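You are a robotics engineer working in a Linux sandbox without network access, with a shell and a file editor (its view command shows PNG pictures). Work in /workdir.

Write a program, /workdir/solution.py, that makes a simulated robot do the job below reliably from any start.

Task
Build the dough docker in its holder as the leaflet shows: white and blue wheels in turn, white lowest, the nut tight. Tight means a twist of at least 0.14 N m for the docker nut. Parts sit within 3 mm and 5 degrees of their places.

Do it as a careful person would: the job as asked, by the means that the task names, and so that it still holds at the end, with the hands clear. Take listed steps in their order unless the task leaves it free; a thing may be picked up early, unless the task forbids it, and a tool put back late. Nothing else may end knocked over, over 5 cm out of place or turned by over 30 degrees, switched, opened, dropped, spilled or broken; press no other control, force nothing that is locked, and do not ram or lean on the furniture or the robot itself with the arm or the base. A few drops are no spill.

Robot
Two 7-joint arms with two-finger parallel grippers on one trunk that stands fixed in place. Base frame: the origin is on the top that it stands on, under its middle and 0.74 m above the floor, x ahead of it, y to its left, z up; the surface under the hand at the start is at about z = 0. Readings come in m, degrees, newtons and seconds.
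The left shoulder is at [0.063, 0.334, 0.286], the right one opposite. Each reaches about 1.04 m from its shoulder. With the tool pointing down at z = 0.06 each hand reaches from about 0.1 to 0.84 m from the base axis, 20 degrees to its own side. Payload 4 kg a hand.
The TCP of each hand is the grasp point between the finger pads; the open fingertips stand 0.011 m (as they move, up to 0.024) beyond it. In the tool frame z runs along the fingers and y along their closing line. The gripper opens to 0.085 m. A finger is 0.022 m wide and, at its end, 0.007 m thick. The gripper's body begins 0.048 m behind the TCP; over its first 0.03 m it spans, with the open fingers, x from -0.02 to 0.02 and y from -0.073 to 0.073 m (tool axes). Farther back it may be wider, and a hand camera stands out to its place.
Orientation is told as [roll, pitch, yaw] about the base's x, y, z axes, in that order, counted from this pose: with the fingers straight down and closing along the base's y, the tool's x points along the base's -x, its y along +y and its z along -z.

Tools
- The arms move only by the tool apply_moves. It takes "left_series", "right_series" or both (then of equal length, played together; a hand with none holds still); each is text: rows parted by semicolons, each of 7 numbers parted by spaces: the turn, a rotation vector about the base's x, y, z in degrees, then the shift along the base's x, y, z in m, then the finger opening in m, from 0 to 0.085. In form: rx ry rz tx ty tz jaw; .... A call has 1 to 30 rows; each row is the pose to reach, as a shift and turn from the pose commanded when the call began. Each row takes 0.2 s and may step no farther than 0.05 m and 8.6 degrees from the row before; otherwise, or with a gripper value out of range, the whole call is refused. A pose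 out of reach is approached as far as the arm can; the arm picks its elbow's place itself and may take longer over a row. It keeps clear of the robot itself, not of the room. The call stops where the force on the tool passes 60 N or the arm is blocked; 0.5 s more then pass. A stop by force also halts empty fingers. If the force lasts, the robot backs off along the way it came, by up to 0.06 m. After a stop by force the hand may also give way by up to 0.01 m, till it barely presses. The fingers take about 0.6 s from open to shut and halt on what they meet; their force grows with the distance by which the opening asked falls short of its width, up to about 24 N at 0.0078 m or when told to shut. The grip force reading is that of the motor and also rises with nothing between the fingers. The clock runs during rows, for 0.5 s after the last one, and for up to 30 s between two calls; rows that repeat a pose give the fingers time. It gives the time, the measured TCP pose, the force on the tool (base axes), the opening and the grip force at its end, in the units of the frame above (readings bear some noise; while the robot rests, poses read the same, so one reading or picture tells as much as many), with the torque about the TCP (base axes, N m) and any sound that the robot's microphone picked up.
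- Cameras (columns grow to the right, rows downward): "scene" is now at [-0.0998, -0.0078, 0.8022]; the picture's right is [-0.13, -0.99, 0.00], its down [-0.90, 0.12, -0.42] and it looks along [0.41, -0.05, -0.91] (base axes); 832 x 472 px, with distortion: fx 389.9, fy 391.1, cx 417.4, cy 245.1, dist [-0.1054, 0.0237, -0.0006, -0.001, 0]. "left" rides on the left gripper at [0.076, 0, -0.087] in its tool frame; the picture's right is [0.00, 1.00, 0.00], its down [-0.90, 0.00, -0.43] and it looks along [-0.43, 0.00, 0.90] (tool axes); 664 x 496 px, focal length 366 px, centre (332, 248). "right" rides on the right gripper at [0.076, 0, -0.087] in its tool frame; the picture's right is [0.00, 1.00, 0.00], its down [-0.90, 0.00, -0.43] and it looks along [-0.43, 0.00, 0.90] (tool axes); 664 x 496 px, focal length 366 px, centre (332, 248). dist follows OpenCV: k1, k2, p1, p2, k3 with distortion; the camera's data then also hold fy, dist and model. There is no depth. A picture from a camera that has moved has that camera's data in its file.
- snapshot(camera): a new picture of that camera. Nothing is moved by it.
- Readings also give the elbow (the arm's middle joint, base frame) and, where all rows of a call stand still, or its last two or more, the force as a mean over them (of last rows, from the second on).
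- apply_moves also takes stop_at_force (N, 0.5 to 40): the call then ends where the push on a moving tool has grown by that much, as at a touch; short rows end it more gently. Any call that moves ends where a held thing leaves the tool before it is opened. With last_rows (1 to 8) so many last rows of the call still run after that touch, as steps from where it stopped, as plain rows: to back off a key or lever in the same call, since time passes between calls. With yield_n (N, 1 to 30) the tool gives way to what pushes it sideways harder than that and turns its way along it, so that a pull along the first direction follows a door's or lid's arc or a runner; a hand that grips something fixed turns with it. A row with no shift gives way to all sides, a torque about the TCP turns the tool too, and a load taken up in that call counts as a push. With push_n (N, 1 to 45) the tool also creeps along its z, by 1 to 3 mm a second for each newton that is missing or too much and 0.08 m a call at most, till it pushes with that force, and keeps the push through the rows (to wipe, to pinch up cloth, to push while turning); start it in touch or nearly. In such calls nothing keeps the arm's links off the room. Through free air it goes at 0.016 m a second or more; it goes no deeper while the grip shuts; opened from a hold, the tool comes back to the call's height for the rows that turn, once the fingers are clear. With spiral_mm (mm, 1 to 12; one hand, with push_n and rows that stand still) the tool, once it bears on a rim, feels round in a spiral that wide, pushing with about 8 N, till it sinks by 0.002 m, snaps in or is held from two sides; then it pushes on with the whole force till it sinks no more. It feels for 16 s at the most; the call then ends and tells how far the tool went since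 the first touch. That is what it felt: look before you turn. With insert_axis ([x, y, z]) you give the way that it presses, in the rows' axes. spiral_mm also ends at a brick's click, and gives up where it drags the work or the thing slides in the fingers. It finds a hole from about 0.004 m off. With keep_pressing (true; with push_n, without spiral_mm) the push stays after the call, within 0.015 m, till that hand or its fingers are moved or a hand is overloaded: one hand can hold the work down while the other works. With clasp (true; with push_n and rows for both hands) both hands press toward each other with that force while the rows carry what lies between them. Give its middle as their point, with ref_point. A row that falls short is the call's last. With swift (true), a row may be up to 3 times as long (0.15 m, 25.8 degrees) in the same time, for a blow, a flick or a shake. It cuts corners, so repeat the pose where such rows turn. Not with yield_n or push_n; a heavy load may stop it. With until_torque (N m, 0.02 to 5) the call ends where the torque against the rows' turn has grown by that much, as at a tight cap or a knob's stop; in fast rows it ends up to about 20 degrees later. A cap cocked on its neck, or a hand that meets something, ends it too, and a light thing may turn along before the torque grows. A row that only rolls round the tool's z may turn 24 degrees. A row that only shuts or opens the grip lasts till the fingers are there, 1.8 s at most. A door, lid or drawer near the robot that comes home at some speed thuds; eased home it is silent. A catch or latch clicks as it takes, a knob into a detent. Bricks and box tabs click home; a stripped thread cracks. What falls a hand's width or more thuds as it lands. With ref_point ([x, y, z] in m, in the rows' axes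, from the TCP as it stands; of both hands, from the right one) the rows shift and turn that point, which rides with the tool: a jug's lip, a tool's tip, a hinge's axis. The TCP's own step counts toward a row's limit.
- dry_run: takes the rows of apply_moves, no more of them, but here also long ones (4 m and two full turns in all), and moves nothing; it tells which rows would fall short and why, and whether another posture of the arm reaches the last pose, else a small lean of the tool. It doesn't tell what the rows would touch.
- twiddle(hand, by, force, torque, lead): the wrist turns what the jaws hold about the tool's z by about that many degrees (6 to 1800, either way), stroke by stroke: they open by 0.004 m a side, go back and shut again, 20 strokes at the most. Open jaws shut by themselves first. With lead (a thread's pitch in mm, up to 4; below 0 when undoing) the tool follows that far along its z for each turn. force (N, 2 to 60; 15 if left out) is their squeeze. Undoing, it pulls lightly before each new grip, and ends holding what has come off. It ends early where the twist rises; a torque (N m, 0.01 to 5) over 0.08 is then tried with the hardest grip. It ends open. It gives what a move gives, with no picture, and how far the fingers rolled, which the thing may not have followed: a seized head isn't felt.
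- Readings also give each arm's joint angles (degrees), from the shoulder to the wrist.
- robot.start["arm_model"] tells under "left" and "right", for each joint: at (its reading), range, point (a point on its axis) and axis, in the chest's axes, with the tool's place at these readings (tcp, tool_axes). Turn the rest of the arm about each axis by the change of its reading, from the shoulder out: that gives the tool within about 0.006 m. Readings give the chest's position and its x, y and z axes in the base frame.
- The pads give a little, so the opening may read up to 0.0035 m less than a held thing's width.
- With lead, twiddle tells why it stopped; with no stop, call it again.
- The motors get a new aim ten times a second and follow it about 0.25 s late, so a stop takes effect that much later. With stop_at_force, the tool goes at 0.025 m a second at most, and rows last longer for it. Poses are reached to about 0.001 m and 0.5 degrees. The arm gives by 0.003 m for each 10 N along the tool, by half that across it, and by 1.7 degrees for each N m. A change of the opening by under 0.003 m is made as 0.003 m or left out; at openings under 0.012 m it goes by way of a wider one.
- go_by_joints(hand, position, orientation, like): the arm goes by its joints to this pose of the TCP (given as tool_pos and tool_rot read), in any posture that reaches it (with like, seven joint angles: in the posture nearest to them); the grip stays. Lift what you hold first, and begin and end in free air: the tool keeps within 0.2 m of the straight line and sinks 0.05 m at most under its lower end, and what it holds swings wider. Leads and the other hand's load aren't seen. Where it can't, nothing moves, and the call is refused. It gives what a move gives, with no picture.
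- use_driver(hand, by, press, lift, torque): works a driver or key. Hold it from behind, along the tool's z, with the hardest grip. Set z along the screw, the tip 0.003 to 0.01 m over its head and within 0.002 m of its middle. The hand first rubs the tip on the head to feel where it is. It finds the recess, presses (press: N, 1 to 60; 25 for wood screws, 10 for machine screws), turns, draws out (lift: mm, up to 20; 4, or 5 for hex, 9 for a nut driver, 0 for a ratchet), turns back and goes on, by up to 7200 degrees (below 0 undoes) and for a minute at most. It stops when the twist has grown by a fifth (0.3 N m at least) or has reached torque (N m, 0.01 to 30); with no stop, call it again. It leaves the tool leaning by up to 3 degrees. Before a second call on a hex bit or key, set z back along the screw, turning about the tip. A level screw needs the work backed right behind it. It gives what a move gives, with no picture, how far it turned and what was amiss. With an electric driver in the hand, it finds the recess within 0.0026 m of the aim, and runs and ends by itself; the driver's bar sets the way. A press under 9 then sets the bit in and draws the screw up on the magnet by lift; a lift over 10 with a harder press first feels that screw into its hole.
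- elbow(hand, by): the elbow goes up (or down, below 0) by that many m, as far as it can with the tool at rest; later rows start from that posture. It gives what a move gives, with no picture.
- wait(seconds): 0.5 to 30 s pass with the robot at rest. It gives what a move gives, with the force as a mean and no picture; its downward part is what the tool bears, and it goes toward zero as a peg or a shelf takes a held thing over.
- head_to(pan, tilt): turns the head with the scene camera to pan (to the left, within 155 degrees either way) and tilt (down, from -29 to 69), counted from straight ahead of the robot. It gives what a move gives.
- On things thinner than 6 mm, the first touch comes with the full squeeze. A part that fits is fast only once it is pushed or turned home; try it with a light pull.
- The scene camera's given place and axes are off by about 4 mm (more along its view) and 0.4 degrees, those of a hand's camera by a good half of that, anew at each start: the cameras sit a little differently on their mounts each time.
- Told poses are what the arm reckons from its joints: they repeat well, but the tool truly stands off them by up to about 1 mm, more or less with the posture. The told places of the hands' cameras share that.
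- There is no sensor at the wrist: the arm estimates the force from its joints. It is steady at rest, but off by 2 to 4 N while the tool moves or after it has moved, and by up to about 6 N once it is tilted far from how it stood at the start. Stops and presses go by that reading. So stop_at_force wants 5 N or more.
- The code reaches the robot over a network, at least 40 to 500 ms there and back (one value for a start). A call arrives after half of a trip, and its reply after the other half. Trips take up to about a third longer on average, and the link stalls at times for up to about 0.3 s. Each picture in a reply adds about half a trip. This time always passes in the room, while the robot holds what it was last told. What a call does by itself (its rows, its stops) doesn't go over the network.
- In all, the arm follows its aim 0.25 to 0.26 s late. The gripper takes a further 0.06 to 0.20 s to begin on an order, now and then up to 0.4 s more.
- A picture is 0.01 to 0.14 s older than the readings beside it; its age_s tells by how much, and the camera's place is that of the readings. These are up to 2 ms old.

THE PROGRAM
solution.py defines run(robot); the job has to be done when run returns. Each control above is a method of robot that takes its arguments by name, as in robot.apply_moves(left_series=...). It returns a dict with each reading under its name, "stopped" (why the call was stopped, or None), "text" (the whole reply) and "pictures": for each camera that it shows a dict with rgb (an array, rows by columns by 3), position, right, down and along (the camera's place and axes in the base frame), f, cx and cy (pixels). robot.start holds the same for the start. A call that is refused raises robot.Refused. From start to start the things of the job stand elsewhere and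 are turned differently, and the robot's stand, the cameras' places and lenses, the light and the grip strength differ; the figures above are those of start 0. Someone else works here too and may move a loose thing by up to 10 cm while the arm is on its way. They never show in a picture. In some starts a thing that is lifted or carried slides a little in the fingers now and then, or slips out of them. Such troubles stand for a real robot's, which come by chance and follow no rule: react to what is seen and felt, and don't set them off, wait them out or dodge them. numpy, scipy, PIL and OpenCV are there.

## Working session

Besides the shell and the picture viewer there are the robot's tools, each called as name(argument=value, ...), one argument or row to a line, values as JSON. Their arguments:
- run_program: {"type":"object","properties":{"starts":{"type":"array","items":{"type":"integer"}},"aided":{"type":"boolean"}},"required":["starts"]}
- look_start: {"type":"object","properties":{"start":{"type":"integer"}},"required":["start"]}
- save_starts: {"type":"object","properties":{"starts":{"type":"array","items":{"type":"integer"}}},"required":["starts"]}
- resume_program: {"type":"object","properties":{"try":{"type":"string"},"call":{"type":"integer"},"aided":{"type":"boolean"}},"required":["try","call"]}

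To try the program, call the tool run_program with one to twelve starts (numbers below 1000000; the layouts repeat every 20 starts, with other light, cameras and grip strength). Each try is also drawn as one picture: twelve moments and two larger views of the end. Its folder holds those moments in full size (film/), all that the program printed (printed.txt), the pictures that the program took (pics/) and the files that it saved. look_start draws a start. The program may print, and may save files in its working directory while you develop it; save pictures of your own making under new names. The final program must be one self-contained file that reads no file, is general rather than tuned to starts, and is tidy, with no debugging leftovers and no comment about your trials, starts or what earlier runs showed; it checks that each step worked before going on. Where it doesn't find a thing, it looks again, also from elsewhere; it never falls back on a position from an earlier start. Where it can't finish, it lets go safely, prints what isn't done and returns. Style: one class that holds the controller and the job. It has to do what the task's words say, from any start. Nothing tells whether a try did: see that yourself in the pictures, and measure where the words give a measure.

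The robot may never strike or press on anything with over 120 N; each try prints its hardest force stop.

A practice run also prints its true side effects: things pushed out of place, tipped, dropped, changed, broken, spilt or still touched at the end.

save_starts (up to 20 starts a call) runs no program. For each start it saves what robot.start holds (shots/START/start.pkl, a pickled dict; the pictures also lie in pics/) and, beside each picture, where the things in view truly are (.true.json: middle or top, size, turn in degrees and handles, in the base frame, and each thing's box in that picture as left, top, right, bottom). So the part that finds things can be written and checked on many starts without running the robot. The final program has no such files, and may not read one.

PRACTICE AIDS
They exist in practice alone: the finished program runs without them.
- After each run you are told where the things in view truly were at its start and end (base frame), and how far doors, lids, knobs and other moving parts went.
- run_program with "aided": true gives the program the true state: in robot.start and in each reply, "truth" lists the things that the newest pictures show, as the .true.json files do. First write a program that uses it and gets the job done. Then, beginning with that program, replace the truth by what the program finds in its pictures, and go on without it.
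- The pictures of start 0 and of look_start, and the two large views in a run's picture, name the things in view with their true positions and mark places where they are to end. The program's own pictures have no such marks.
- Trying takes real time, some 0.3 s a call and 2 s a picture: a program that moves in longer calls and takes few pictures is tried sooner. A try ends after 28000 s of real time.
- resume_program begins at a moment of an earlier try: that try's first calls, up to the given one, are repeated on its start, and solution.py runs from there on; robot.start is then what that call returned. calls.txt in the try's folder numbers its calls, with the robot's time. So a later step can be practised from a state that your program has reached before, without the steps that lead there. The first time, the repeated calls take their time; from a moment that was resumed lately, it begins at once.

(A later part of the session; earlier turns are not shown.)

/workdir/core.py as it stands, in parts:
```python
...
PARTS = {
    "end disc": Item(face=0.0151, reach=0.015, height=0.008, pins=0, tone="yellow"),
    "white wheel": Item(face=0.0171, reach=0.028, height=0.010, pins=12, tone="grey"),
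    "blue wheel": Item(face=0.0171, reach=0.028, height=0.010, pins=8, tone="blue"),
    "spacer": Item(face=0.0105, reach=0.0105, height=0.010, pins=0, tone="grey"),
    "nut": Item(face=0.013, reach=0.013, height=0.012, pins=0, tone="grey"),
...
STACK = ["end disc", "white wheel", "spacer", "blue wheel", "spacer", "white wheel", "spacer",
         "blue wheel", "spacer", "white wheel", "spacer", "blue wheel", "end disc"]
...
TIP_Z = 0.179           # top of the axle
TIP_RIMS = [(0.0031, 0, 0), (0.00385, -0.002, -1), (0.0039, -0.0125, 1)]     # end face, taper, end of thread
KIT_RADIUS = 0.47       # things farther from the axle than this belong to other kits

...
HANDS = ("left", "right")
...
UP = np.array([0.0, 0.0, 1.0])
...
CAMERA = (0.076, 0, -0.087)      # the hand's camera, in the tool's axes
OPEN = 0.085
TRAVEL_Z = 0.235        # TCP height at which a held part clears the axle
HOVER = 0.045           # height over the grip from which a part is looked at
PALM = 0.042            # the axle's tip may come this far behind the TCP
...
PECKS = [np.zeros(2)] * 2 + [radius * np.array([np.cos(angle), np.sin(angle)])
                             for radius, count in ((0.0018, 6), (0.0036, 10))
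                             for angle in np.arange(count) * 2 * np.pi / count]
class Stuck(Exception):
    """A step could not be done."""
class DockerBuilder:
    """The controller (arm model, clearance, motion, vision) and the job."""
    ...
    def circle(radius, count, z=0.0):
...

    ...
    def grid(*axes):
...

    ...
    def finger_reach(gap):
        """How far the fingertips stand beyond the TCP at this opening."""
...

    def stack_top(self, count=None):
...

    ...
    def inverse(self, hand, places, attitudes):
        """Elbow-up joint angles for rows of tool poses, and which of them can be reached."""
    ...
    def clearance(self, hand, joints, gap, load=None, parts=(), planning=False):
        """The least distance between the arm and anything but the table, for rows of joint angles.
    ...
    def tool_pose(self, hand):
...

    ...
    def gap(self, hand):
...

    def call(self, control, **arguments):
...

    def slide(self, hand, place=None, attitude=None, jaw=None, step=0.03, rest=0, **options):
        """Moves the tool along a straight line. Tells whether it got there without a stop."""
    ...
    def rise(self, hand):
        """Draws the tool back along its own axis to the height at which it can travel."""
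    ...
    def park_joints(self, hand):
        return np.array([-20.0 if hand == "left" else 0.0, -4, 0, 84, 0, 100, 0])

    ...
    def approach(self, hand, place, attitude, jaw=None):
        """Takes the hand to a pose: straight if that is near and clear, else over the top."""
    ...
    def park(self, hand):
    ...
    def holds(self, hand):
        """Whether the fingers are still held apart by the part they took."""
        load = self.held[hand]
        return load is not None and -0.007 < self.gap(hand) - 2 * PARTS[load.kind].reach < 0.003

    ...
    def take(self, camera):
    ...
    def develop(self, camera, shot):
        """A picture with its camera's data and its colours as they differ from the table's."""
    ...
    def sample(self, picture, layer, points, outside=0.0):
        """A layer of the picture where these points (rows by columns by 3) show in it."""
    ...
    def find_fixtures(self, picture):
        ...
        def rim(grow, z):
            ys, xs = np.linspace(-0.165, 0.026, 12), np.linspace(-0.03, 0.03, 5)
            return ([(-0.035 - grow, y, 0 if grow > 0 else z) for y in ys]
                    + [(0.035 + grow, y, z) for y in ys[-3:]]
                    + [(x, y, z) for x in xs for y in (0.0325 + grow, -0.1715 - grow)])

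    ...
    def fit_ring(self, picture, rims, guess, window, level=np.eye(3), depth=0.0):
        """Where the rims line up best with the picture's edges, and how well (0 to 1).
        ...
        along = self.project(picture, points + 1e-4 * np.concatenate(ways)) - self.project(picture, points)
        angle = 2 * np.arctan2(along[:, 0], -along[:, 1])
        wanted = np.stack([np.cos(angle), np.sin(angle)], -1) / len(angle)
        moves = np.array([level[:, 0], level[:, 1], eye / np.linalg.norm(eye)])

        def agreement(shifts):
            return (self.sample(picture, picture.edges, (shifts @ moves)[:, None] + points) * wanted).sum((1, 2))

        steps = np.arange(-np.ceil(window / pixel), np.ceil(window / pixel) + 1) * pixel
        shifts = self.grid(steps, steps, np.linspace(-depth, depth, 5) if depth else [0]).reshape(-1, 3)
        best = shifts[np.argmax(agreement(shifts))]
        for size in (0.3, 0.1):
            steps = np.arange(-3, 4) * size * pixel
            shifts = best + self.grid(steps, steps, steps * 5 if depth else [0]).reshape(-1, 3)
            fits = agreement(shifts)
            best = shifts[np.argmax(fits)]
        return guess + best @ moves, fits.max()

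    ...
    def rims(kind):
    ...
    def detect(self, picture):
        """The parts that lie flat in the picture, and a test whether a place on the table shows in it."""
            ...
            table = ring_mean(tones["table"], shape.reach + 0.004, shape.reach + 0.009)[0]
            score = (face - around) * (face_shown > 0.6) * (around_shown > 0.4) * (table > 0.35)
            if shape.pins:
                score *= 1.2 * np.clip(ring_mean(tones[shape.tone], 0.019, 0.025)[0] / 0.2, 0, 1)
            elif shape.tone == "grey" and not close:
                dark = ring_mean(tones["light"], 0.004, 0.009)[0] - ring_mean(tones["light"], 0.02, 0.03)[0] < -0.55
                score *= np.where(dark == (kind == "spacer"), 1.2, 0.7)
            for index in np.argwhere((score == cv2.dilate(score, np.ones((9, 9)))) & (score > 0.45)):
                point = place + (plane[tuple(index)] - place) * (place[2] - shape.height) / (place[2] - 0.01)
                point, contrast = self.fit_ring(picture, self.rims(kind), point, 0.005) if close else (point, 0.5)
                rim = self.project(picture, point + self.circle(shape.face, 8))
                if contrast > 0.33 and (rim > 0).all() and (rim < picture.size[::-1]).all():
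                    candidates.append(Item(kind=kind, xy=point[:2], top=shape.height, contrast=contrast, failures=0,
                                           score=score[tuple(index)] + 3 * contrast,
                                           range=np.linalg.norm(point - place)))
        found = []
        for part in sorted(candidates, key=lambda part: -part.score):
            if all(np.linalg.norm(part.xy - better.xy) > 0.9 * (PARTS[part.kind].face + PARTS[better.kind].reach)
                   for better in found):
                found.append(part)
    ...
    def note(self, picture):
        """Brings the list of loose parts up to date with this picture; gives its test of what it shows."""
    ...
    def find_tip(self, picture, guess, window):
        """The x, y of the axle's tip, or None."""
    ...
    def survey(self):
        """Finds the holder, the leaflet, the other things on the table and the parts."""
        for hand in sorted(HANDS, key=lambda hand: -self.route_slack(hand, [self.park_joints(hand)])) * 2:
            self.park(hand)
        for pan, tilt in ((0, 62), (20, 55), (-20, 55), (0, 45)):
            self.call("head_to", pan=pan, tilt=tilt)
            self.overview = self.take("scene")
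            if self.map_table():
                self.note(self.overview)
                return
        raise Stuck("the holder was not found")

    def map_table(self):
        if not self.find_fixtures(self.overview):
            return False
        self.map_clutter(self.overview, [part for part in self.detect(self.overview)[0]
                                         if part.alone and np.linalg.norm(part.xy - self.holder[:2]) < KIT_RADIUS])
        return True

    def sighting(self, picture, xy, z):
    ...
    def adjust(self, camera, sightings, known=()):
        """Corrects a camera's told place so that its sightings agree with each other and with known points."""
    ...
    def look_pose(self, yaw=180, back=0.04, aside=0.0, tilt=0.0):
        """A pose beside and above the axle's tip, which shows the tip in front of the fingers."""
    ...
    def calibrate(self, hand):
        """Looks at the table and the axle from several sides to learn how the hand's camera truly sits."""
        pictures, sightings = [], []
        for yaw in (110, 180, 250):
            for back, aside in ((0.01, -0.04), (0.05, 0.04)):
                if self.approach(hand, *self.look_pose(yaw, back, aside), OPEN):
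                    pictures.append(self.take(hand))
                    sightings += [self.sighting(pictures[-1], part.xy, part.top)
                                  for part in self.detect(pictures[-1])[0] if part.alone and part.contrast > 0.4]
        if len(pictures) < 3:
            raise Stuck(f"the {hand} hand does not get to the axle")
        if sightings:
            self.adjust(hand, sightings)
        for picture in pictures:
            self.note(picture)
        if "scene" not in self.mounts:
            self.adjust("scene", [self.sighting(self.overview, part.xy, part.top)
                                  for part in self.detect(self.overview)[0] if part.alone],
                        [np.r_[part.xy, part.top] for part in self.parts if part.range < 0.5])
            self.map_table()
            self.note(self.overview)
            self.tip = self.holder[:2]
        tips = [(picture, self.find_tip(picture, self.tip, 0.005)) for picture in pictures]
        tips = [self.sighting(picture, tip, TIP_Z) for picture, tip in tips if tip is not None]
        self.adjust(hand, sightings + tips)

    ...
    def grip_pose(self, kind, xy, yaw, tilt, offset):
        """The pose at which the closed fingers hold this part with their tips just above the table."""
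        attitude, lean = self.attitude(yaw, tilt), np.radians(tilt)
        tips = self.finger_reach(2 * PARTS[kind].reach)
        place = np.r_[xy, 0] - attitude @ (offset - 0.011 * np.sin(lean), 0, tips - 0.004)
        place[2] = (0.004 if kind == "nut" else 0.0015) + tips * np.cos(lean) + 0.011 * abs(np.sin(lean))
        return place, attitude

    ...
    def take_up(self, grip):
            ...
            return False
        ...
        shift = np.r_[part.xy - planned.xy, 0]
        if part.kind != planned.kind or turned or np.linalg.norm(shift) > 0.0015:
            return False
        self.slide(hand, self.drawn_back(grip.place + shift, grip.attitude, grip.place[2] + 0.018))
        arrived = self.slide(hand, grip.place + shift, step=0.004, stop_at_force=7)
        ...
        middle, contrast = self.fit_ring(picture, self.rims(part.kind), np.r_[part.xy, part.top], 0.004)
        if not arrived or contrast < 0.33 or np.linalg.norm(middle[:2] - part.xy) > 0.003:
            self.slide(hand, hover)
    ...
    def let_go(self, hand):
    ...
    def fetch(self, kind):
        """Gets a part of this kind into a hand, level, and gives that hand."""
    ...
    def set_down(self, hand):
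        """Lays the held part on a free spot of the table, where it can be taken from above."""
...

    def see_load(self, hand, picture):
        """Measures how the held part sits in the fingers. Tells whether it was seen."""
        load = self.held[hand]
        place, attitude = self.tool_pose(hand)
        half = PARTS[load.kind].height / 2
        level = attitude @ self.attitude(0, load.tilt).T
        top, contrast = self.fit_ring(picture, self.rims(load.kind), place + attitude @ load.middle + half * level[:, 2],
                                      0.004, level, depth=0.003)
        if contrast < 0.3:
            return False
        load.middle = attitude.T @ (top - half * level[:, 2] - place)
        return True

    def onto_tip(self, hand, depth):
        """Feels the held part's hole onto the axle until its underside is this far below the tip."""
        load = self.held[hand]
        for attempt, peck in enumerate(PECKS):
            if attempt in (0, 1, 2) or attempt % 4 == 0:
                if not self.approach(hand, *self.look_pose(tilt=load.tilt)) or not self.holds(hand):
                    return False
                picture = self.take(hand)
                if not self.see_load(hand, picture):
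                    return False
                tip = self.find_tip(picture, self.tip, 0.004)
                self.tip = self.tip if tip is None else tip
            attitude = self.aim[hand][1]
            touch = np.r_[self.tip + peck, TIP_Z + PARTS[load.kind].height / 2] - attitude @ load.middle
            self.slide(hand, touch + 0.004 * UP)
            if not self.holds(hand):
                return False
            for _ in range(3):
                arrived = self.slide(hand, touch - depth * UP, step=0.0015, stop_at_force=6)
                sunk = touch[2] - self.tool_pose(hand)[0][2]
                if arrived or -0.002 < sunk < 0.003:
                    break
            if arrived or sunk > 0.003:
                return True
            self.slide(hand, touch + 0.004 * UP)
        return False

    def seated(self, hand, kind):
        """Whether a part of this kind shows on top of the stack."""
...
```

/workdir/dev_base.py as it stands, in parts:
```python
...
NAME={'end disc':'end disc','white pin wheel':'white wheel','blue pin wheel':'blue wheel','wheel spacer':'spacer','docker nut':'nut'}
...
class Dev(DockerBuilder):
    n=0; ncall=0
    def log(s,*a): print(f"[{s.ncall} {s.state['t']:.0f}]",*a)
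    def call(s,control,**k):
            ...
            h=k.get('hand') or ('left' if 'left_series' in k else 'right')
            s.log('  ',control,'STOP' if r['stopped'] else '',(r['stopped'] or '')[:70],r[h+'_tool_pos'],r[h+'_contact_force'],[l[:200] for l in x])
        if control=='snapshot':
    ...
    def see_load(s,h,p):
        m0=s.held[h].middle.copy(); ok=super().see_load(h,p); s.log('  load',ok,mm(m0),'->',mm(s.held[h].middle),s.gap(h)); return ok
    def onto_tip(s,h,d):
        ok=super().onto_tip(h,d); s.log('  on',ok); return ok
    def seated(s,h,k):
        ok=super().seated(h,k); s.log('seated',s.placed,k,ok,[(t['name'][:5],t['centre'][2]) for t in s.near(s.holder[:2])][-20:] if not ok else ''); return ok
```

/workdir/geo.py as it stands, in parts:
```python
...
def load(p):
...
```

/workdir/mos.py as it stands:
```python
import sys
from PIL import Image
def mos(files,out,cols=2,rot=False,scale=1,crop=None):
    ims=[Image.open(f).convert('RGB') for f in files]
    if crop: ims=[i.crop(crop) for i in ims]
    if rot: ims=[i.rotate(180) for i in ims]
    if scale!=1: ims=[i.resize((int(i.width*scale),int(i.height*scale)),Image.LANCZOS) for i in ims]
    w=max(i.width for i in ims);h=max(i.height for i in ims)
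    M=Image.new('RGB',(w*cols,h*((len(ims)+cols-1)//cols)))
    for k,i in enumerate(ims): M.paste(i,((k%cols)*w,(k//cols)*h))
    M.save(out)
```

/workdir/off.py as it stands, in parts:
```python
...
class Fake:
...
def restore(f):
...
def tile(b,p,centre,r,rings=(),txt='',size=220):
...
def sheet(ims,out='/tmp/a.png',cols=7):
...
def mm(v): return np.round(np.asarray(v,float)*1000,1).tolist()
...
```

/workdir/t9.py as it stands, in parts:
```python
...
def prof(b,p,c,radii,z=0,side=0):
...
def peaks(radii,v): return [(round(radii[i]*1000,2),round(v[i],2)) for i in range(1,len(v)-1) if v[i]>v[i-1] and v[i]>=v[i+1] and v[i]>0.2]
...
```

resume_program(
  try="009_start0",
  call=289,
  aided=true,
)

```text
start 0: the program ran to its end; ended at 795 s after 67 calls; force stops 0; side effects: none; picture: runs/010_start0/film.png
truly, at the start (base frame, m): end disc middle [0.1, -0.066, 0.004], turned 96.0 degrees; white pin wheel middle [0.077, -0.138, 0.005], turned 7.0 degrees; wheel spacer middle [0.129, 0.223, 0.005], turned 146.0 degrees; blue pin wheel middle [0.214, -0.008, 0.005], turned 22.0 degrees; wheel spacer middle [0.212, 0.174, 0.005], turned -40.0 degrees; white pin wheel middle [0.102, 0.051, 0.005], turned -53.0 degrees; wheel spacer middle [0.152, -0.227, 0.005], turned 66.0 degrees; blue pin wheel middle [0.303, 0.294, 0.005], turned 2.0 degrees; wheel spacer middle [0.18, -0.33, 0.005], turned -123.0 degrees; white pin wheel middle [0.281, 0.087, 0.005], turned 20.0 degrees; wheel spacer middle [0.261, -0.11, 0.005], turned 88.0 degrees; blue pin wheel middle [0.401, 0.153, 0.005], turned 98.0 degrees; end disc middle [0.249, -0.229, 0.004], turned -179.0 degrees; docker nut middle [0.245, -0.168, 0.006], turned -177.0 degrees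; leaflet middle [0.517, -0.113, 0.133], turned -88.0 degrees; docker frame middle [0.345, -0.122, 0.097], turned -90.0 degrees
truly, at the end (base frame, m): white pin wheel middle [0.346, -0.032, 0.09], turned 45.0 degrees; blue pin wheel middle [0.345, -0.033, 0.071], turned 24.0 degrees; white pin wheel middle [0.346, -0.033, 0.13], turned -73.0 degrees; blue pin wheel middle [0.346, -0.033, 0.15], turned -68.0 degrees; white pin wheel middle [0.345, -0.032, 0.051], turned 11.0 degrees; blue pin wheel middle [0.346, -0.033, 0.11], turned 113.0 degrees; end disc middle [0.346, -0.033, 0.159], turned 119.0 degrees; docker nut middle [0.345, -0.033, 0.172], turned -120.0 degrees; docker frame middle [0.345, -0.122, 0.097], turned -90.0 degrees; leaflet middle [0.517, -0.113, 0.133], turned -88.0 degrees
9 -0.03243441  0.20694615]
[57 609] down [0.3467, -0.0325, 0.2012] [0.0, -0.1, 179.9] F [-0.2, 1.2, 4.9] M [0.09, -0.08, -0.05] gap 0.0268 q7 -51.0 [('docker n', [0.346, -0.033, 0.18], -127.0, 0), ('docker f', [0.345, -0.122, 0.097], -90.0, 0)]
[59 611] wait [0.3468, -0.0326, 0.2012] [0.0, -0.1, 179.9] F [-0.1, 1.1, 4.9] M [0.09, -0.09, -0.05] gap 0.0268 q7 -51.0 [('docker n', [0.346, -0.033, 0.18], -127.0, 0), ('docker f', [0.345, -0.122, 0.097], -90.0, 0)]
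[60 634]    twiddle   [0.3458, -0.0319, 0.2002] [0.1, 0.4, -0.2] ['fingers rolled: 360.0', 'strokes: 3']
.13, 0.37, -0.29]
left_torque: [0.0, -0.12, -0.02]
left_finger_gap: 0.0412
left_gripper_force: 0.1
left_joint angles: [22.9, 33.6, -45.6, 92.1, 26.0, 64.9, 105.3]
left_elbow: [0.2739, 0.2481, 0.639]
right_tool_pos: [0.3405, -0.3287, 0.4505]
right_tool_rot: [-0.2, 0.0, 134.9]
right_contact_force: [1.6, 0.2, -1.1]
right_mean force: [1.59, 0.18, -1.07]
right_torque: [-0.07, 0.27, 0.15]
right_finger_gap: 0.068
right_gripper_force: 0.0
right_joint angles: [-0.9, -4.1, -0.6, 84.1, -0.2, 99.8, -44.8]
right_elbow: [0.0301, -0.3351, 0.706]
chest position: [0.0, 0.0001, 0.2858]
chest axes: [[1.0, 0.0, 0.0], [0.0, 1.0, 0.0], [0.0, 0.0, 1.0]]
head pan, tilt: [-0.1, 61.9]
fingers rolled: 360.0
strokes: 3
[61 634] tw0 [0.3458, -0.0319, 0.2002] [-0.3, -0.3, 0.0] F [0.1, 0.4, -0.2] M [0.0, -0.12, -0.02] gap 0.0412 q7 105.3 [('docker n', [0.345, -0.032, 0.178], -127.0, 0), ('docker f', [0.345, -0.122, 0.097], -90.0, 0)]
[62 667]    twiddle   [0.3449, -0.0317, 0.1995] [0.9, 0.6, 1.9] ['fingers rolled: 360.0', 'strokes: 3']

[63 667] tw1 [0.3449, -0.0317, 0.1995] [-0.6, -0.5, 0.0] F [0.9, 0.6, 1.9] M [0.08, 0.03, 0.01] gap 0.0412 q7 104.7 [('docker n', [0.345, -0.032, 0.177], -127.0, 0), ('docker f', [0.345, -0.122, 0.097], -90.0, 0)]
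[64 728]    twiddle   [0.3459, -0.032, 0.197] [-0.5, 1.6, 0.5] ['fingers rolled: 800.0', 'strokes: 5']

[65 728] tw2 [0.3459, -0.032, 0.197] [-0.6, -0.9, -79.9] F [-0.5, 1.6, 0.5] M [-0.16, -0.14, -0.01] gap 0.0412 q7 172.2 [('docker n', [0.345, -0.032, 0.174], 154.0, 0), ('docker f', [0.345, -0.122, 0.097], -90.0, 0)]
[66 795]    twiddle STOP the twist at the wrist rose to the torque asked for [0.3461, -0.0316, 0.1969] [1.1, 0.2, -0.7] ['fingers rolled: 631.0', 'strokes: 6']

[67 795] tw3 [0.3461, -0.0316, 0.1969] [-0.5, 1.2, 47.5] F [1.1, 0.2, -0.7] M [0.04, 0.0, -0.04] gap 0.0409 q7 64.5 [('docker n', [0.345, -0.033, 0.172], -120.0, 0), ('docker f', [0.345, -0.122, 0.097], -90.0, 0)]
```

```bash
cd /workdir; cut -c1-230 runs/010_start0/printed.txt | head -32; python3 -c "
from mos import *;import glob
f=sorted(glob.glob('runs/010_start0/d*_run_scene.png'))
mos(f,'/tmp/a.png',2,scale=0.8)"
```

```text
['stopped', 'text', 't', 'left_tool_pos', 'left_tool_rot', 'left_contact_force', 'left_torque', 'left_finger_gap', 'left_gripper_force', 'left_joint angles', 'left_elbow', 'right_tool_pos', 'right_tool_rot', 'right_contact_force',
[10 517] survey [340.6, -24.0] [ 0.4156 -0.1086  2.625 ] {'end disc': 1, 'white wheel': 0, 'blue wheel': 0, 'spacer': 0, 'nut': 1}
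[25 550]   tip [344.3, -33.2]
[25 550]   tip [344.6, -32.9]
[25 550]   tip [344.6, -33.6]
[25 550]   tip [344.7, -33.4]
[25 550]   tip [345.2, -33.7]
[25 550]   tip [345.1, -33.5]
[25 550] calibrated left {'left': ([-2.5, -0.5, -1.4], [-0.22, -0.16, -0.02]), 'scene': ([1.4, -1.3, -1.4], [0.21, 0.25, -0.57])} holder [346.4, -29.8] {'end disc': 1, 'white wheel': 0, 'blue wheel': 0, 'spacer': 0, 'nut': 1}
[33 572] take left end disc [248.3, -230.1] moved [0.1, 0.1] yaw -120 tilt 0 room 19 fail 0 OK 0.0301
[36 578]   load True [0.1, 0.0, 21.1] -> [-0.4, 0.9, 21.7] 0.0301
[36 578]   tip [344.9, -33.1]
[38 582]   on True
[43 587] seated 12 end disc True 
[51 600] take left nut [245.2, -168.1] moved [-0.0, 0.0] yaw 130 tilt 0 room 20 fail 0 OK 0.0268
[54 604]   load True [-0.3, 0.0, 21.1] -> [-1.5, 0.8, 21.9] 0.0268
[54 604]   tip [345.0, -33.3]
[54 604] touch [ 0.34649449 -0.03243441  0.20694615]
[57 609] down [0.3467, -0.0325, 0.2012] [0.0, -0.1, 179.9] F [-0.2, 1.2, 4.9] M [0.09, -0.08, -0.05] gap 0.0268 q7 -51.0 [('docker n', [0.346, -0.033, 0.18], -127.0, 0), ('docker f', [0.345, -0.122, 0.097], -90.0, 0)]
[59 611] wait [0.3468, -0.0326, 0.2012] [0.0, -0.1, 179.9] F [-0.1, 1.1, 4.9] M [0.09, -0.09, -0.05] gap 0.0268 q7 -51.0 [('docker n', [0.346, -0.033, 0.18], -127.0, 0), ('docker f', [0.345, -0.122, 0.097], -90.0, 0)]
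[60 634]    twiddle   [0.3458, -0.0319, 0.2002] [0.1, 0.4, -0.2] ['fingers rolled: 360.0', 'strokes: 3']
.13, 0.37, -0.29]
left_torque: [0.0, -0.12, -0.02]
left_finger_gap: 0.0412
left_gripper_force: 0.1
left_joint angles: [22.9, 33.6, -45.6, 92.1, 26.0, 64.9, 105.3]
left_elbow: [0.2739, 0.2481, 0.639]
right_tool_pos: [0.3405, -0.3287, 0.4505]
right_tool_rot: [-0.2, 0.0, 134.9]
right_contact_force: [1.6, 0.2, -1.1]
right_mean force: [1.59, 0.18, -1.07]
right_torque: [-0.07, 0.27, 0.15]
```

View /tmp/a.png

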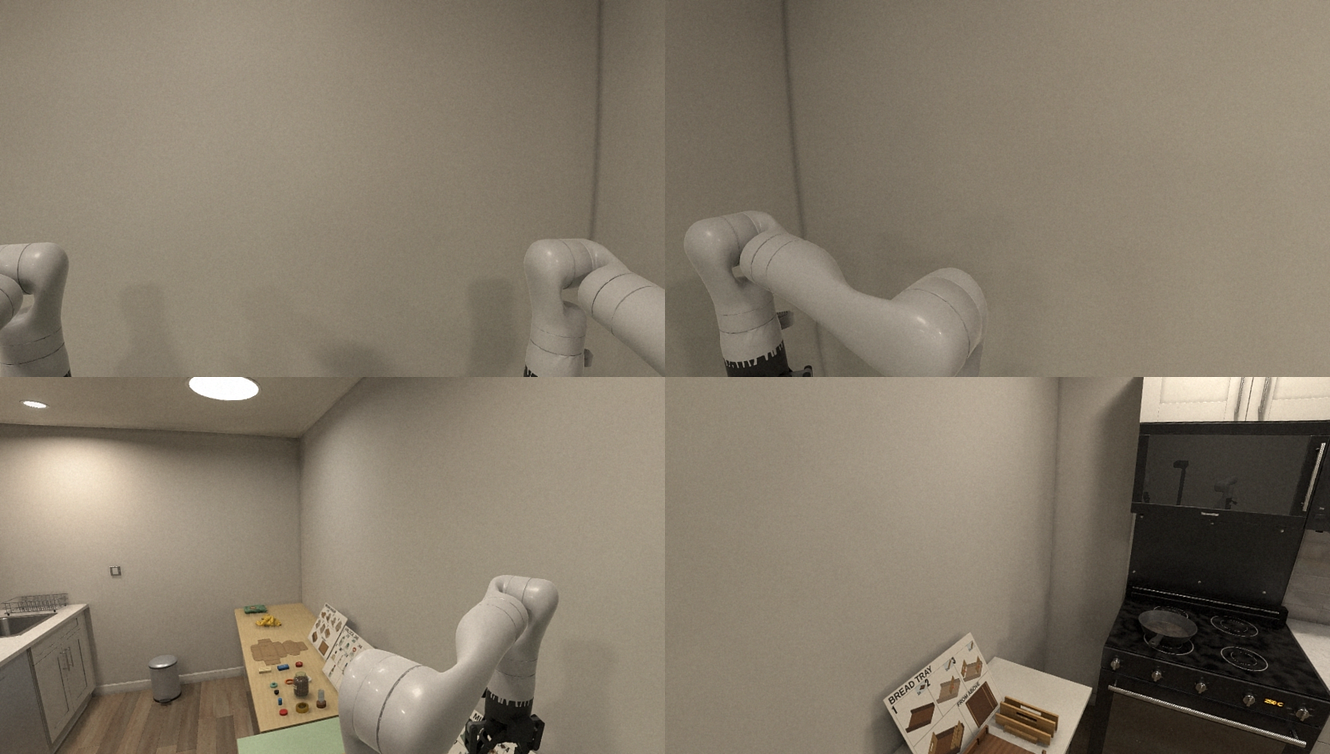

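```bash
cd /workdir; ls -l --time-style=full-iso runs/010_start0/*.pkl | awk '{print $7,$9}' | cut -c1-8,19- | sed -n '1p;5p;12p;20,40p'; ls -l --time-style=full-iso runs/010_start0/pics/*.png | awk '{print $7,$9}' | cut -c1-8,19- | tail -12; nproc; uptime; python3 - <<'E'
import pickle
d=pickle.load(open('/workdir/shots/0/start.pkl','rb')); print(d['arm_model']['left']['range'])
E
```

```text
11:01:36 runs/010_start0/d0002_run_scene.pkl
11:02:13 runs/010_start0/d0010_survey_scene.pkl
11:03:27 runs/010_start0/d0028_take_up_left.pkl
11:04:52 runs/010_start0/d0059_T_left.pkl
11:07:50 runs/010_start0/d0061_T_left.pkl
11:10:02 runs/010_start0/d0063_T_left.pkl
11:15:20 runs/010_start0/d0065_T_left.pkl
11:21:21 runs/010_start0/d0067_T_left.pkl
00:00:00 runs/010_start0/pics/363_left.png
00:00:00 runs/010_start0/pics/369_left.png
00:00:00 runs/010_start0/pics/376_left.png
00:00:00 runs/010_start0/pics/379_left.png
00:00:00 runs/010_start0/pics/382_left.png
00:00:00 runs/010_start0/pics/387_left.png
00:00:00 runs/010_start0/pics/391_left.png
00:00:00 runs/010_start0/pics/393_left.png
00:00:00 runs/010_start0/pics/395_left.png
00:00:00 runs/010_start0/pics/398_left.png
00:00:00 runs/010_start0/pics/401_left.png
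00:00:00 runs/010_start0/pics/404_left.png
2
 11:22:56 up  2:20,  0 users,  load average: 0.01, 0.01, 0.00
[[-175.0, 175.0], [-126.0, 126.0], [-175.0, 175.0], [2.0, 145.0], [-175.0, 175.0], [-117.0, 117.0], [-175.0, 175.0]]
```

View /workdir/runs/010_start0/film.png

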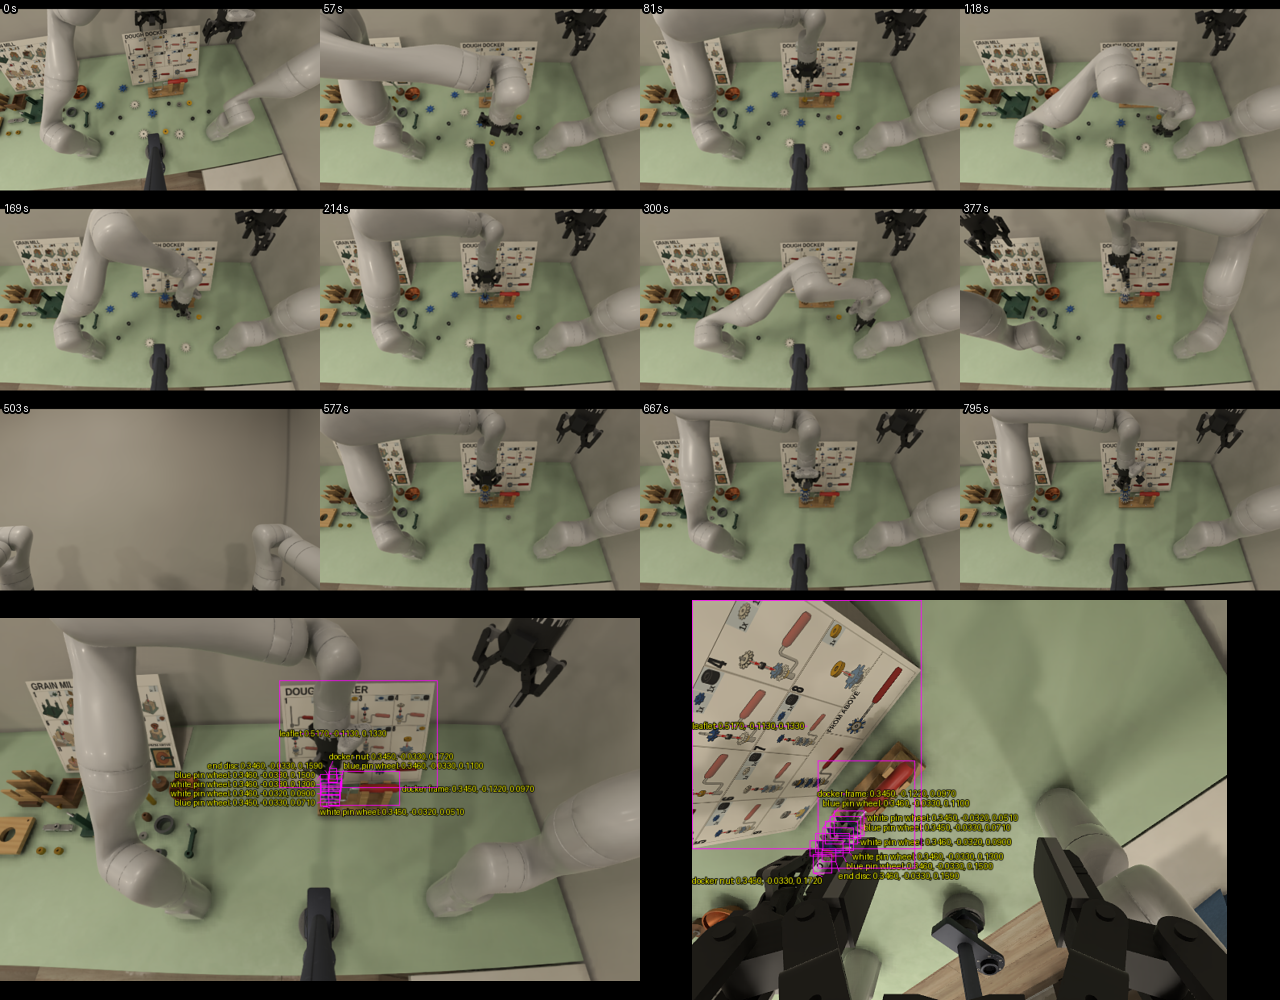

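```bash
cd /workdir; cat > t12.py <<'E'
from off import *
from t9 import prof,peaks
ims=[]
for f in sorted(glob.glob('runs/009_start0/d*_seated_*.pkl'))+sorted(glob.glob('runs/010_start0/d*_seated_*.pkl')):
    b,p=restore(f); out=f[-22:-4]; tip=np.array([0.3447,-0.0332])
    for n in (b.placed,b.placed+1):
        kind=(STACK+['nut'])[n]; S=PARTS[kind]; top=b.stack_top(n)+S.height if n<13 else 0.178
        g=np.r_[tip,top]; rims=[(S.face,0,0)]
        c,fit=b.fit_ring(p,rims,g,0.0025)
        ring=b.circle(S.face-0.003,36)+c
        out+=f" | {kind[:6]} {fit:.2f} {mm(c[:2]-tip)} tone {b.sample(p,p.tones[S.tone],ring[None]).mean():.2f}"
        if n==b.placed: ims.append(tile(b,p,g,0.035,[(b.circle(S.face,40)+c,'red')],f[-22:-4]))
    print(out)
for f in sorted(glob.glob('runs/010_start0/d*_T_*.pkl'))[1:]+sorted(glob.glob('runs/010_start0/d*_run_left.pkl'))+sorted(glob.glob('runs/010_start0/d*_take_up_left.pkl'))[-2:]:
    b,p=restore(f); place,att=b.tool_pose('left'); ims.append(tile(b,p,place-0.018*UP if place[2]>0.1 else np.r_[0.245,-0.168,0.012],0.03,[],f[-22:-4]))
c,fit=b.fit_ring(p,b.rims('nut'),np.r_[0.245,-0.168,0.012],0.004); R=np.arange(0.002,0.016,0.00005)
print(fit,*[[tuple(map(float,x)) for x in peaks(R,prof(b,p,c,R,z,s))] for z,s in((0,1),(0,-1),(-0.012,1))])
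sheet(ims)
E
python3 t12.py
```

```text
/d0037_seated_left | end di 0.53 [0.2, 0.6] tone 0.87 | white  0.33 [2.1, 3.4] tone 0.00
/d0054_seated_left | white  0.27 [-0.2, 0.4] tone 0.99 | spacer 0.15 [0.7, -0.6] tone 0.97
/d0072_seated_left | spacer 0.48 [0.4, 0.2] tone 0.94 | blue w 0.06 [-0.6, -3.5] tone 0.00
/d0089_seated_left | blue w 0.30 [0.0, 0.1] tone 0.89 | spacer 0.09 [-1.8, -3.0] tone 0.07
/d0107_seated_left | spacer 0.56 [0.5, -0.1] tone 0.95 | white  0.03 [-0.9, 1.4] tone 0.22
/d0125_seated_left | white  0.21 [-0.1, 0.6] tone 0.98 | spacer 0.14 [2.9, -2.1] tone 0.99
/d0150_seated_left | spacer 0.49 [0.5, 0.3] tone 0.94 | blue w 0.08 [0.4, -2.7] tone 0.00
/d0168_seated_left | blue w 0.31 [-0.4, -0.2] tone 0.89 | spacer 0.14 [-1.2, -3.4] tone 0.01
/d0195_seated_left | spacer 0.52 [0.2, -0.1] tone 0.98 | white  0.09 [0.4, 0.2] tone 0.11
/d0213_seated_left | white  0.30 [-0.3, -0.1] tone 1.00 | spacer 0.16 [-1.4, -1.7] tone 0.99
d0247_seated_right | spacer 0.57 [-0.1, 0.1] tone 0.99 | blue w 0.10 [0.6, -2.8] tone 0.00
d0288_seated_right | blue w 0.44 [0.4, 0.5] tone 0.90 | end di 0.15 [3.1, 0.4] tone 0.00
/d0043_seated_left | end di 0.69 [0.9, 0.0] tone 0.96 | nut 0.09 [2.3, -1.6] tone 0.01
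0.771843429123955 [(5.0, 0.81), (12.95, 0.78)] [(3.75, 0.41), (5.05, 0.81), (13.0, 0.78)] [(5.75, 0.34), (6.6, 0.22), (12.95, 0.72), (14.45, 0.21), (14.9, 0.23), (15.8, 0.21)]
```

View /tmp/a.png

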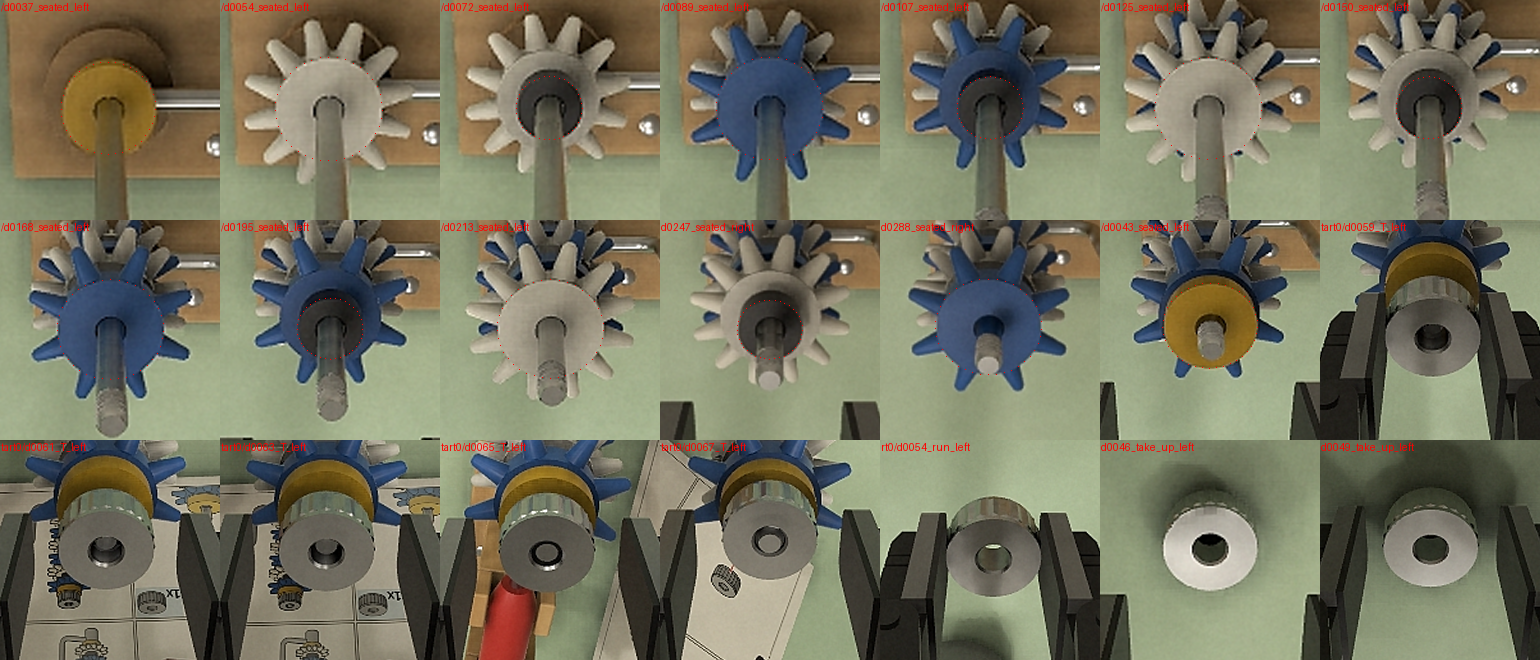

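```bash
cd /workdir; python3 - <<'E'
s=open('core.py').read()
s=s.replace("return np.array([-20.0 if hand == \"left\" else 0.0, -4, 0, 84, 0, 100, 0])","return np.array(PARKED, float)")
s=s.replace('''OPEN = 0.085
''','''PARKED = (0, -25, 0, 84, 0, 65, 0)      # joint angles that keep an arm high above the other one's work
OPEN = 0.085
''')
s=s.replace('''        return load is not None and -0.007 < self.gap(hand) - 2 * PARTS[load.kind].reach < 0.003''','''        if load is None:
            return False
        shape = PARTS[load.kind]
        return (-0.007 if shape.pins else -0.003) < self.gap(hand) - 2 * shape.reach < 0.003''')
s=s.replace('place[2] = (0.004 if kind == "nut" else 0.0015) + tips','place[2] = 0.0015 + tips')
s=s.replace('''        steps = np.arange(-np.ceil(window / pixel), np.ceil(window / pixel) + 1) * pixel
        shifts = self.grid(steps, steps, np.linspace(-depth, depth, 5) if depth else [0]).reshape(-1, 3)
''','''        steps = [np.arange(-count, count + 1) * pixel for count in np.ceil(np.broadcast_to(window, 2) / pixel)]
        shifts = self.grid(*steps, np.arange(-depth, depth + 1e-6, 0.002)).reshape(-1, 3)
''')
s=s.replace('''        if part.kind != planned.kind or turned or np.linalg.norm(shift) > 0.0015:
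            return False
''','''        joints = self.inverse(hand, grip.place + shift, grip.attitude)[0]
        room = self.clearance(hand, joints, grip.opening, None, [other for other in self.parts if other is not part])[0]
        if part.kind != planned.kind or turned or np.linalg.norm(shift) > 0.002 or room < min(grip.room - 0.001, 0.005):
            return False
''')
s=s.replace("if contrast > 0.33 and","if contrast > 0.3 and").replace("contrast < 0.33 or","contrast < 0.3 or")
i=s.index('    def see_load(')
s=s[:i]+'''    def see_load(self, hand, picture):
        """Measures how the held part sits in the fingers. Tells whether it was seen."""
        load = self.held[hand]
        place, attitude = self.tool_pose(hand)
        fits = []
        for change in (0, *np.arange(-27, 28, 3)):
            level = attitude @ self.attitude(0, load.tilt + change).T
            half = level[:, 2] * PARTS[load.kind].height / 2
            top, fit = self.fit_ring(picture, self.rims(load.kind), place + attitude @ load.middle + half,
                                     (0.009, 0.002), level, depth=0.008)
            fits.append((fit + 0.06 * (change == 0), load.tilt + change, top - half))
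            if fits[0][0] > 0.56:
                break
        fit, tilt, middle = max(fits, key=lambda fit: fit[0])
        if fit < 0.3:
            return False
        load.tilt, load.middle = tilt, attitude.T @ (middle - place)
        return True

    def onto_tip(self, hand):
        """Feels the held part's hole onto the axle's tip. Tells whether it went on."""
        load = self.held[hand]
        for attempt, peck in enumerate(PECKS):
            if attempt < 3 or attempt % 3 == 0:
                if not self.approach(hand, *self.look_pose(tilt=load.tilt)) or not self.holds(hand):
                    return False
                picture = self.take(hand)
                if not self.see_load(hand, picture) or abs(load.tilt) > 12:
                    return False
                tip = self.find_tip(picture, self.tip, 0.003)
                self.tip = self.tip if tip is None else tip
            attitude = self.attitude(180, load.tilt)
            touch = np.r_[self.tip + peck, TIP_Z + PARTS[load.kind].height / 2] - attitude @ load.middle
            self.slide(hand, touch + 0.004 * UP, attitude)
            for _ in range(3):
                if not self.holds(hand):
                    return False
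                self.slide(hand, touch - 0.008 * UP, step=0.0015, stop_at_force=6)
                sunk = touch[2] - self.tool_pose(hand)[0][2]
                if sunk > -0.002:
                    break
            if sunk > 0.003 and self.holds(hand):
                return True
            self.slide(hand, touch + 0.004 * UP)
        return False

    def on_axle(self, hand, kind, top):
        """Whether a part of this kind shows on the axle with its top at this height."""
        shape = PARTS[kind]
        for yaw in (180, 140):
            self.approach(hand, *self.look_pose(yaw, back=0.0))
            picture = self.take(hand)
            middle, fit = self.fit_ring(picture, [(shape.face, 0, 0)], np.r_[self.tip, top], 0.0015)
            ring = self.circle(shape.face - 0.003, 36) + middle
            if self.sample(picture, picture.tones[shape.tone], ring[None]).mean() > 0.6 and (shape.pins or fit > 0.27):
                return True
        return False

    def give_up_load(self, hand):
        """Puts the held part back on the table, or opens the fingers if it has gone."""
        self.rise(hand)
        if self.holds(hand):
            self.set_down(hand)
        else:
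            self.let_go(hand)

    def add(self, kind):
        """Puts the next part of the stack on the axle."""
        for _ in range(6):
            hand = self.fetch(kind)
            if not self.onto_tip(hand):
                self.give_up_load(hand)
                continue
            place, attitude = self.aim[hand]
            underside = (attitude @ self.held[hand].middle)[2] - PARTS[kind].height / 2
            lowest = max(TIP_Z - PALM, self.stack_top() - underside + 0.001)
            self.slide(hand, (*place[:2], min(lowest, place[2])), step=0.005, stop_at_force=10)
            self.let_go(hand)
            self.slide(hand, (*place[:2], TRAVEL_Z))
            if self.on_axle(hand, kind, self.stack_top(self.placed + 1)):
                self.placed += 1
                return
        raise Stuck(f"the {kind} could not be put on the axle")

    # ------------------------------------------------------------------ the nut

    def twiddle(self, hand, by, **options):
        """Turns the nut; gives how far the fingers rolled and whether the twist stopped them."""
        reply = self.call("twiddle", hand=hand, by=by, lead=np.sign(by) * 1000 * PITCH, force=15, **options)
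        self.aim[hand], self.jaw[hand] = self.tool_pose(hand), self.gap(hand)
        return abs(reply["fingers rolled"]), reply["stopped"] or ""

    def hold_nut(self, hand, place):
        """Brings the open fingers round the nut, upright, without rolling the wrist."""
        self.slide(hand, place, self.attitude(self.state[hand + "_tool_rot"][2]), step=0.004)

    def run_nut_down(self, hand):
        """Turns the nut that sits on the axle's tip down until it is tight. Tells whether it is."""
        load = self.held[hand]
        place, attitude = self.aim[hand]
        middle = self.tool_pose(hand)[0] + attitude @ (load.middle * (1, 0, 1))
        place = np.r_[middle[:2], middle[2] - PARTS["nut"].height / 2 + 0.001 + self.finger_reach(0.026)]
        self.let_go(hand)
        self.hold_nut(hand, place)
        self.slide(hand, jaw=0)
        self.slide(hand, place - 0.004 * UP, step=0.001, stop_at_force=5)
        rolled = 0.0
        for _ in range(8):
            angle, stop = self.twiddle(hand, 720, torque=TIGHTEN)
            rolled += angle
            if "torque" in stop:
                break
            self.hold_nut(hand, place - UP * min(PITCH * rolled / 360, 0.008))
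        self.slide(hand, (*self.aim[hand][0][:2], TRAVEL_Z))
        return "torque" in stop and self.on_axle(hand, "nut", NUT_TOP)

    def fasten(self):
        for _ in range(6):
            hand = self.fetch("nut")
            if not self.onto_tip(hand):
                self.give_up_load(hand)
            elif self.run_nut_down(hand):
                return
            else:
                break
        raise Stuck("the nut could not be tightened")

    # ------------------------------------------------------------------ the job

    def build(self):
        try:
            self.survey()
            for kind in STACK:
                self.add(kind)
            self.fasten()
            print("The dough docker is built and its nut is tight.")
        except (Stuck, self.robot.Refused) as trouble:
            print(f"Not done: {trouble}. Still to go on the axle: {', '.join(STACK[self.placed:] + ['nut'])}.")
        self.stand_clear()

    def stand_clear(self):
        for hand in HANDS:
            if self.held[hand]:
                self.give_up_load(hand)
            self.park(hand)
'''
s=s.replace('''KIT_RADIUS =''','''NUT_TOP = 0.178         # top of the nut when it is home
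PITCH = 0.00125
TIGHTEN = 0.22          # N m; 0.14 counts as tight
KIT_RADIUS =''')
s=s.replace('''            self.map_table()
            self.note(self.overview)
            self.tip = self.holder[:2]
        tips = [(picture, self.find_tip(picture, self.tip, 0.005)) for picture in pictures]
        tips = [self.sighting(picture, tip, TIP_Z) for picture, tip in tips if tip is not None]
        self.adjust(hand, sightings + tips)
''','''            self.map_table()
            self.note(self.overview)
        guess, window = (self.holder[:2], 0.009) if self.tip is None else (self.tip, 0.003)
        tips = [(picture, self.find_tip(picture, guess, window)) for picture in pictures]
        tips = [self.sighting(picture, tip, TIP_Z) for picture, tip in tips if tip is not None]
        if self.tip is None:
            if len(tips) < 2:
                raise Stuck("the axle's tip was not found")
            self.tip = np.median([tip.point[:2] for tip in tips], axis=0)
            self.holder[:2] = self.tip
        self.adjust(hand, sightings + [tip for tip in tips if np.linalg.norm(tip.point[:2] - self.tip) < 0.003])
''')
s=s.replace('''            self.adjust("scene", [self.sighting(self.overview, part.xy, part.top)
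''','''            self.adjust("scene", [self.sighting(self.overview, part.xy, part.top)
''')
open('core.py','w').write(s)
d=open('dev_base.py').read()
d=d.replace("def onto_tip(s,h,d):\n        ok=super().onto_tip(h,d)","def onto_tip(s,h):\n        ok=super().onto_tip(h)")
d=d.replace("def seated(s,h,k):\n        ok=super().seated(h,k)","def on_axle(s,h,k,z):\n        ok=super().on_axle(h,k,z)")
d=d.replace("mm(s.held[h].middle),s.gap(h))","mm(s.held[h].middle),s.held[h].tilt,s.gap(h))")
d=d.replace("def log(s,*a): print(f\"[{s.ncall} {s.state['t']:.0f}]\",*a)","def log(s,*a): s.out.write(' '.join(map(str,(f\"[{s.ncall} {s.state['t']:.0f}]\",*a)))+'\\n'); s.out.flush()")
d=d.replace("n=0; ncall=0","n=0; ncall=0; out=open('log.txt','w')")
d=d.replace("(r['stopped'] or '')[:70]","(r['stopped'] or '').replace('stopped in ','').replace('the force on the tool','force')[:110]")
open('dev_base.py','w').write(d)
E
cat > xfull.py <<'E'
def run(robot):
    b=Dev(robot); t=time.time()
    try: b.build()
    except Exception: print(traceback.format_exc()[-900:]); b.log(traceback.format_exc())
    print('real',round(time.time()-t))
E
cat > t13.py <<'E'
from off import *
for f in sorted(glob.glob('runs/009_start0/d*_onto_tip_*.pkl'))+sorted(glob.glob('runs/010_start0/d*_run_left.pkl')):
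    b,p=restore(f); h=p.camera; t=time.time(); ok=b.see_load(h,p); print(b.held[h].kind[:5],ok,b.held[h].tilt,mm(b.held[h].middle),round(time.time()-t,2),end=' | ')
print()
# scene bias, with truth as the known points
E=[]
for s in range(20):
    st=pickle.load(open(f'shots/{s}/start.pkl','rb')); b=DockerBuilder(Fake(st))
    th=json.load(open(f'shots/{s}/pics/000_scene.true.json'))['things']
    b.overview=b.develop('scene',st['pictures']['scene']); b.map_table()
    known=[np.r_[x['centre'][:2],PARTS[NAME[x['name']]].height] for x in th if x['name'] in NAME]
    b.adjust('scene',[b.sighting(b.overview,p.xy,p.top) for p in b.detect(b.overview)[0] if p.alone],known); b.map_table()
    fr=[x for x in th if x['name']=='docker frame'][0]['centre'];lf=[x['centre'] for x in th if x['name']=='leaflet']
    E.append((*mm(b.holder[:2]-[fr[0],fr[1]+0.089]),b.holder[2],mm(b.leaflet[0]-lf[0][0]+0.0965) if lf else np.nan,*mm(b.mounts['scene'][:3]),*np.degrees(b.mounts['scene'][3:])))
np.set_printoptions(precision=1,suppress=True,linewidth=200); E=np.array(E); print(np.nanmean(E,0),np.nanstd(E,0),np.nanmax(np.abs(E),0))
E
python3 t13.py
```

```text
end d True 0 [-1.3, 1.0, 21.6] 0.1 | white True 0 [-0.2, 0.7, 15.8] 1.07 | space True 0 [-0.8, 0.9, 20.7] 0.05 | blue  True 0 [-1.1, 1.0, 15.0] 1.14 | space True 0 [-0.7, 1.2, 20.4] 0.06 | white True 0 [-0.9, 1.0, 16.2] 0.99 | space True -8 [1.5, 1.1, 21.0] 0.05 | space True -8 [1.2, 0.9, 22.2] 0.96 | blue  True 0 [-0.6, 1.2, 15.9] 0.04 | space True -8 [2.3, 1.3, 21.6] 0.05 | space True -8 [2.1, 0.9, 21.5] 0.92 | white True -8 [1.2, 0.9, 16.9] 0.04 | space True 0 [-0.9, -0.4, 21.3] 0.04 | blue  True 0 [-0.4, -0.2, 16.3] 0.05 | blue  True 0 [0.1, -0.3, 17.4] 0.04 | blue  True 0 [-0.4, 0.1, 16.2] 0.04 | blue  True 0 [-0.2, 0.1, 16.3] 0.05 |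 nut True 0 [-1.5, 0.8, 21.9] 0.05 | 
[ 5.   0.1  0.4  5.4  1.8  0.1 -2.3  0.  -0.   0. ] [0.6 0.8 0.2 0.7 3.6 3.  4.2 0.3 0.2 0.3] [ 6.   1.4  1.   6.7  8.5  5.9 14.   0.6  0.7  0.6]
```

```bash
cd /workdir; python3 - <<'E'
s=open('core.py').read()
s=s.replace('''                point = place + (plane[tuple(index)] - place) * (place[2] - shape.height) / (place[2] - 0.01)
''','''                # The colour patch is the outline of the whole part, so its middle lies at half height.
                point = place + (plane[tuple(index)] - place) * (place[2] - shape.height / 2) / (place[2] - 0.01)
                point[2] = shape.height
''')
s=s.replace("+ [(0.035 + grow, y, z) for y in ys[-3:]]","+ [(0.035 + grow, y, 0.014) for y in ys[-3:]]")
open('core.py','w').write(s)
E
python3 t13.py | tail -1; cat core.py dev_base.py xfull.py > solution.py
```

```text
[ 2.3  0.2  0.4  2.   1.8  1.1  1.9 -0.  -0.   0. ] [0.9 0.5 0.5 0.5 3.2 2.8 4.1 0.3 0.2 0.3] [4.2 1.2 1.2 2.7 8.3 5.7 9.3 0.6 0.6 0.6]
```

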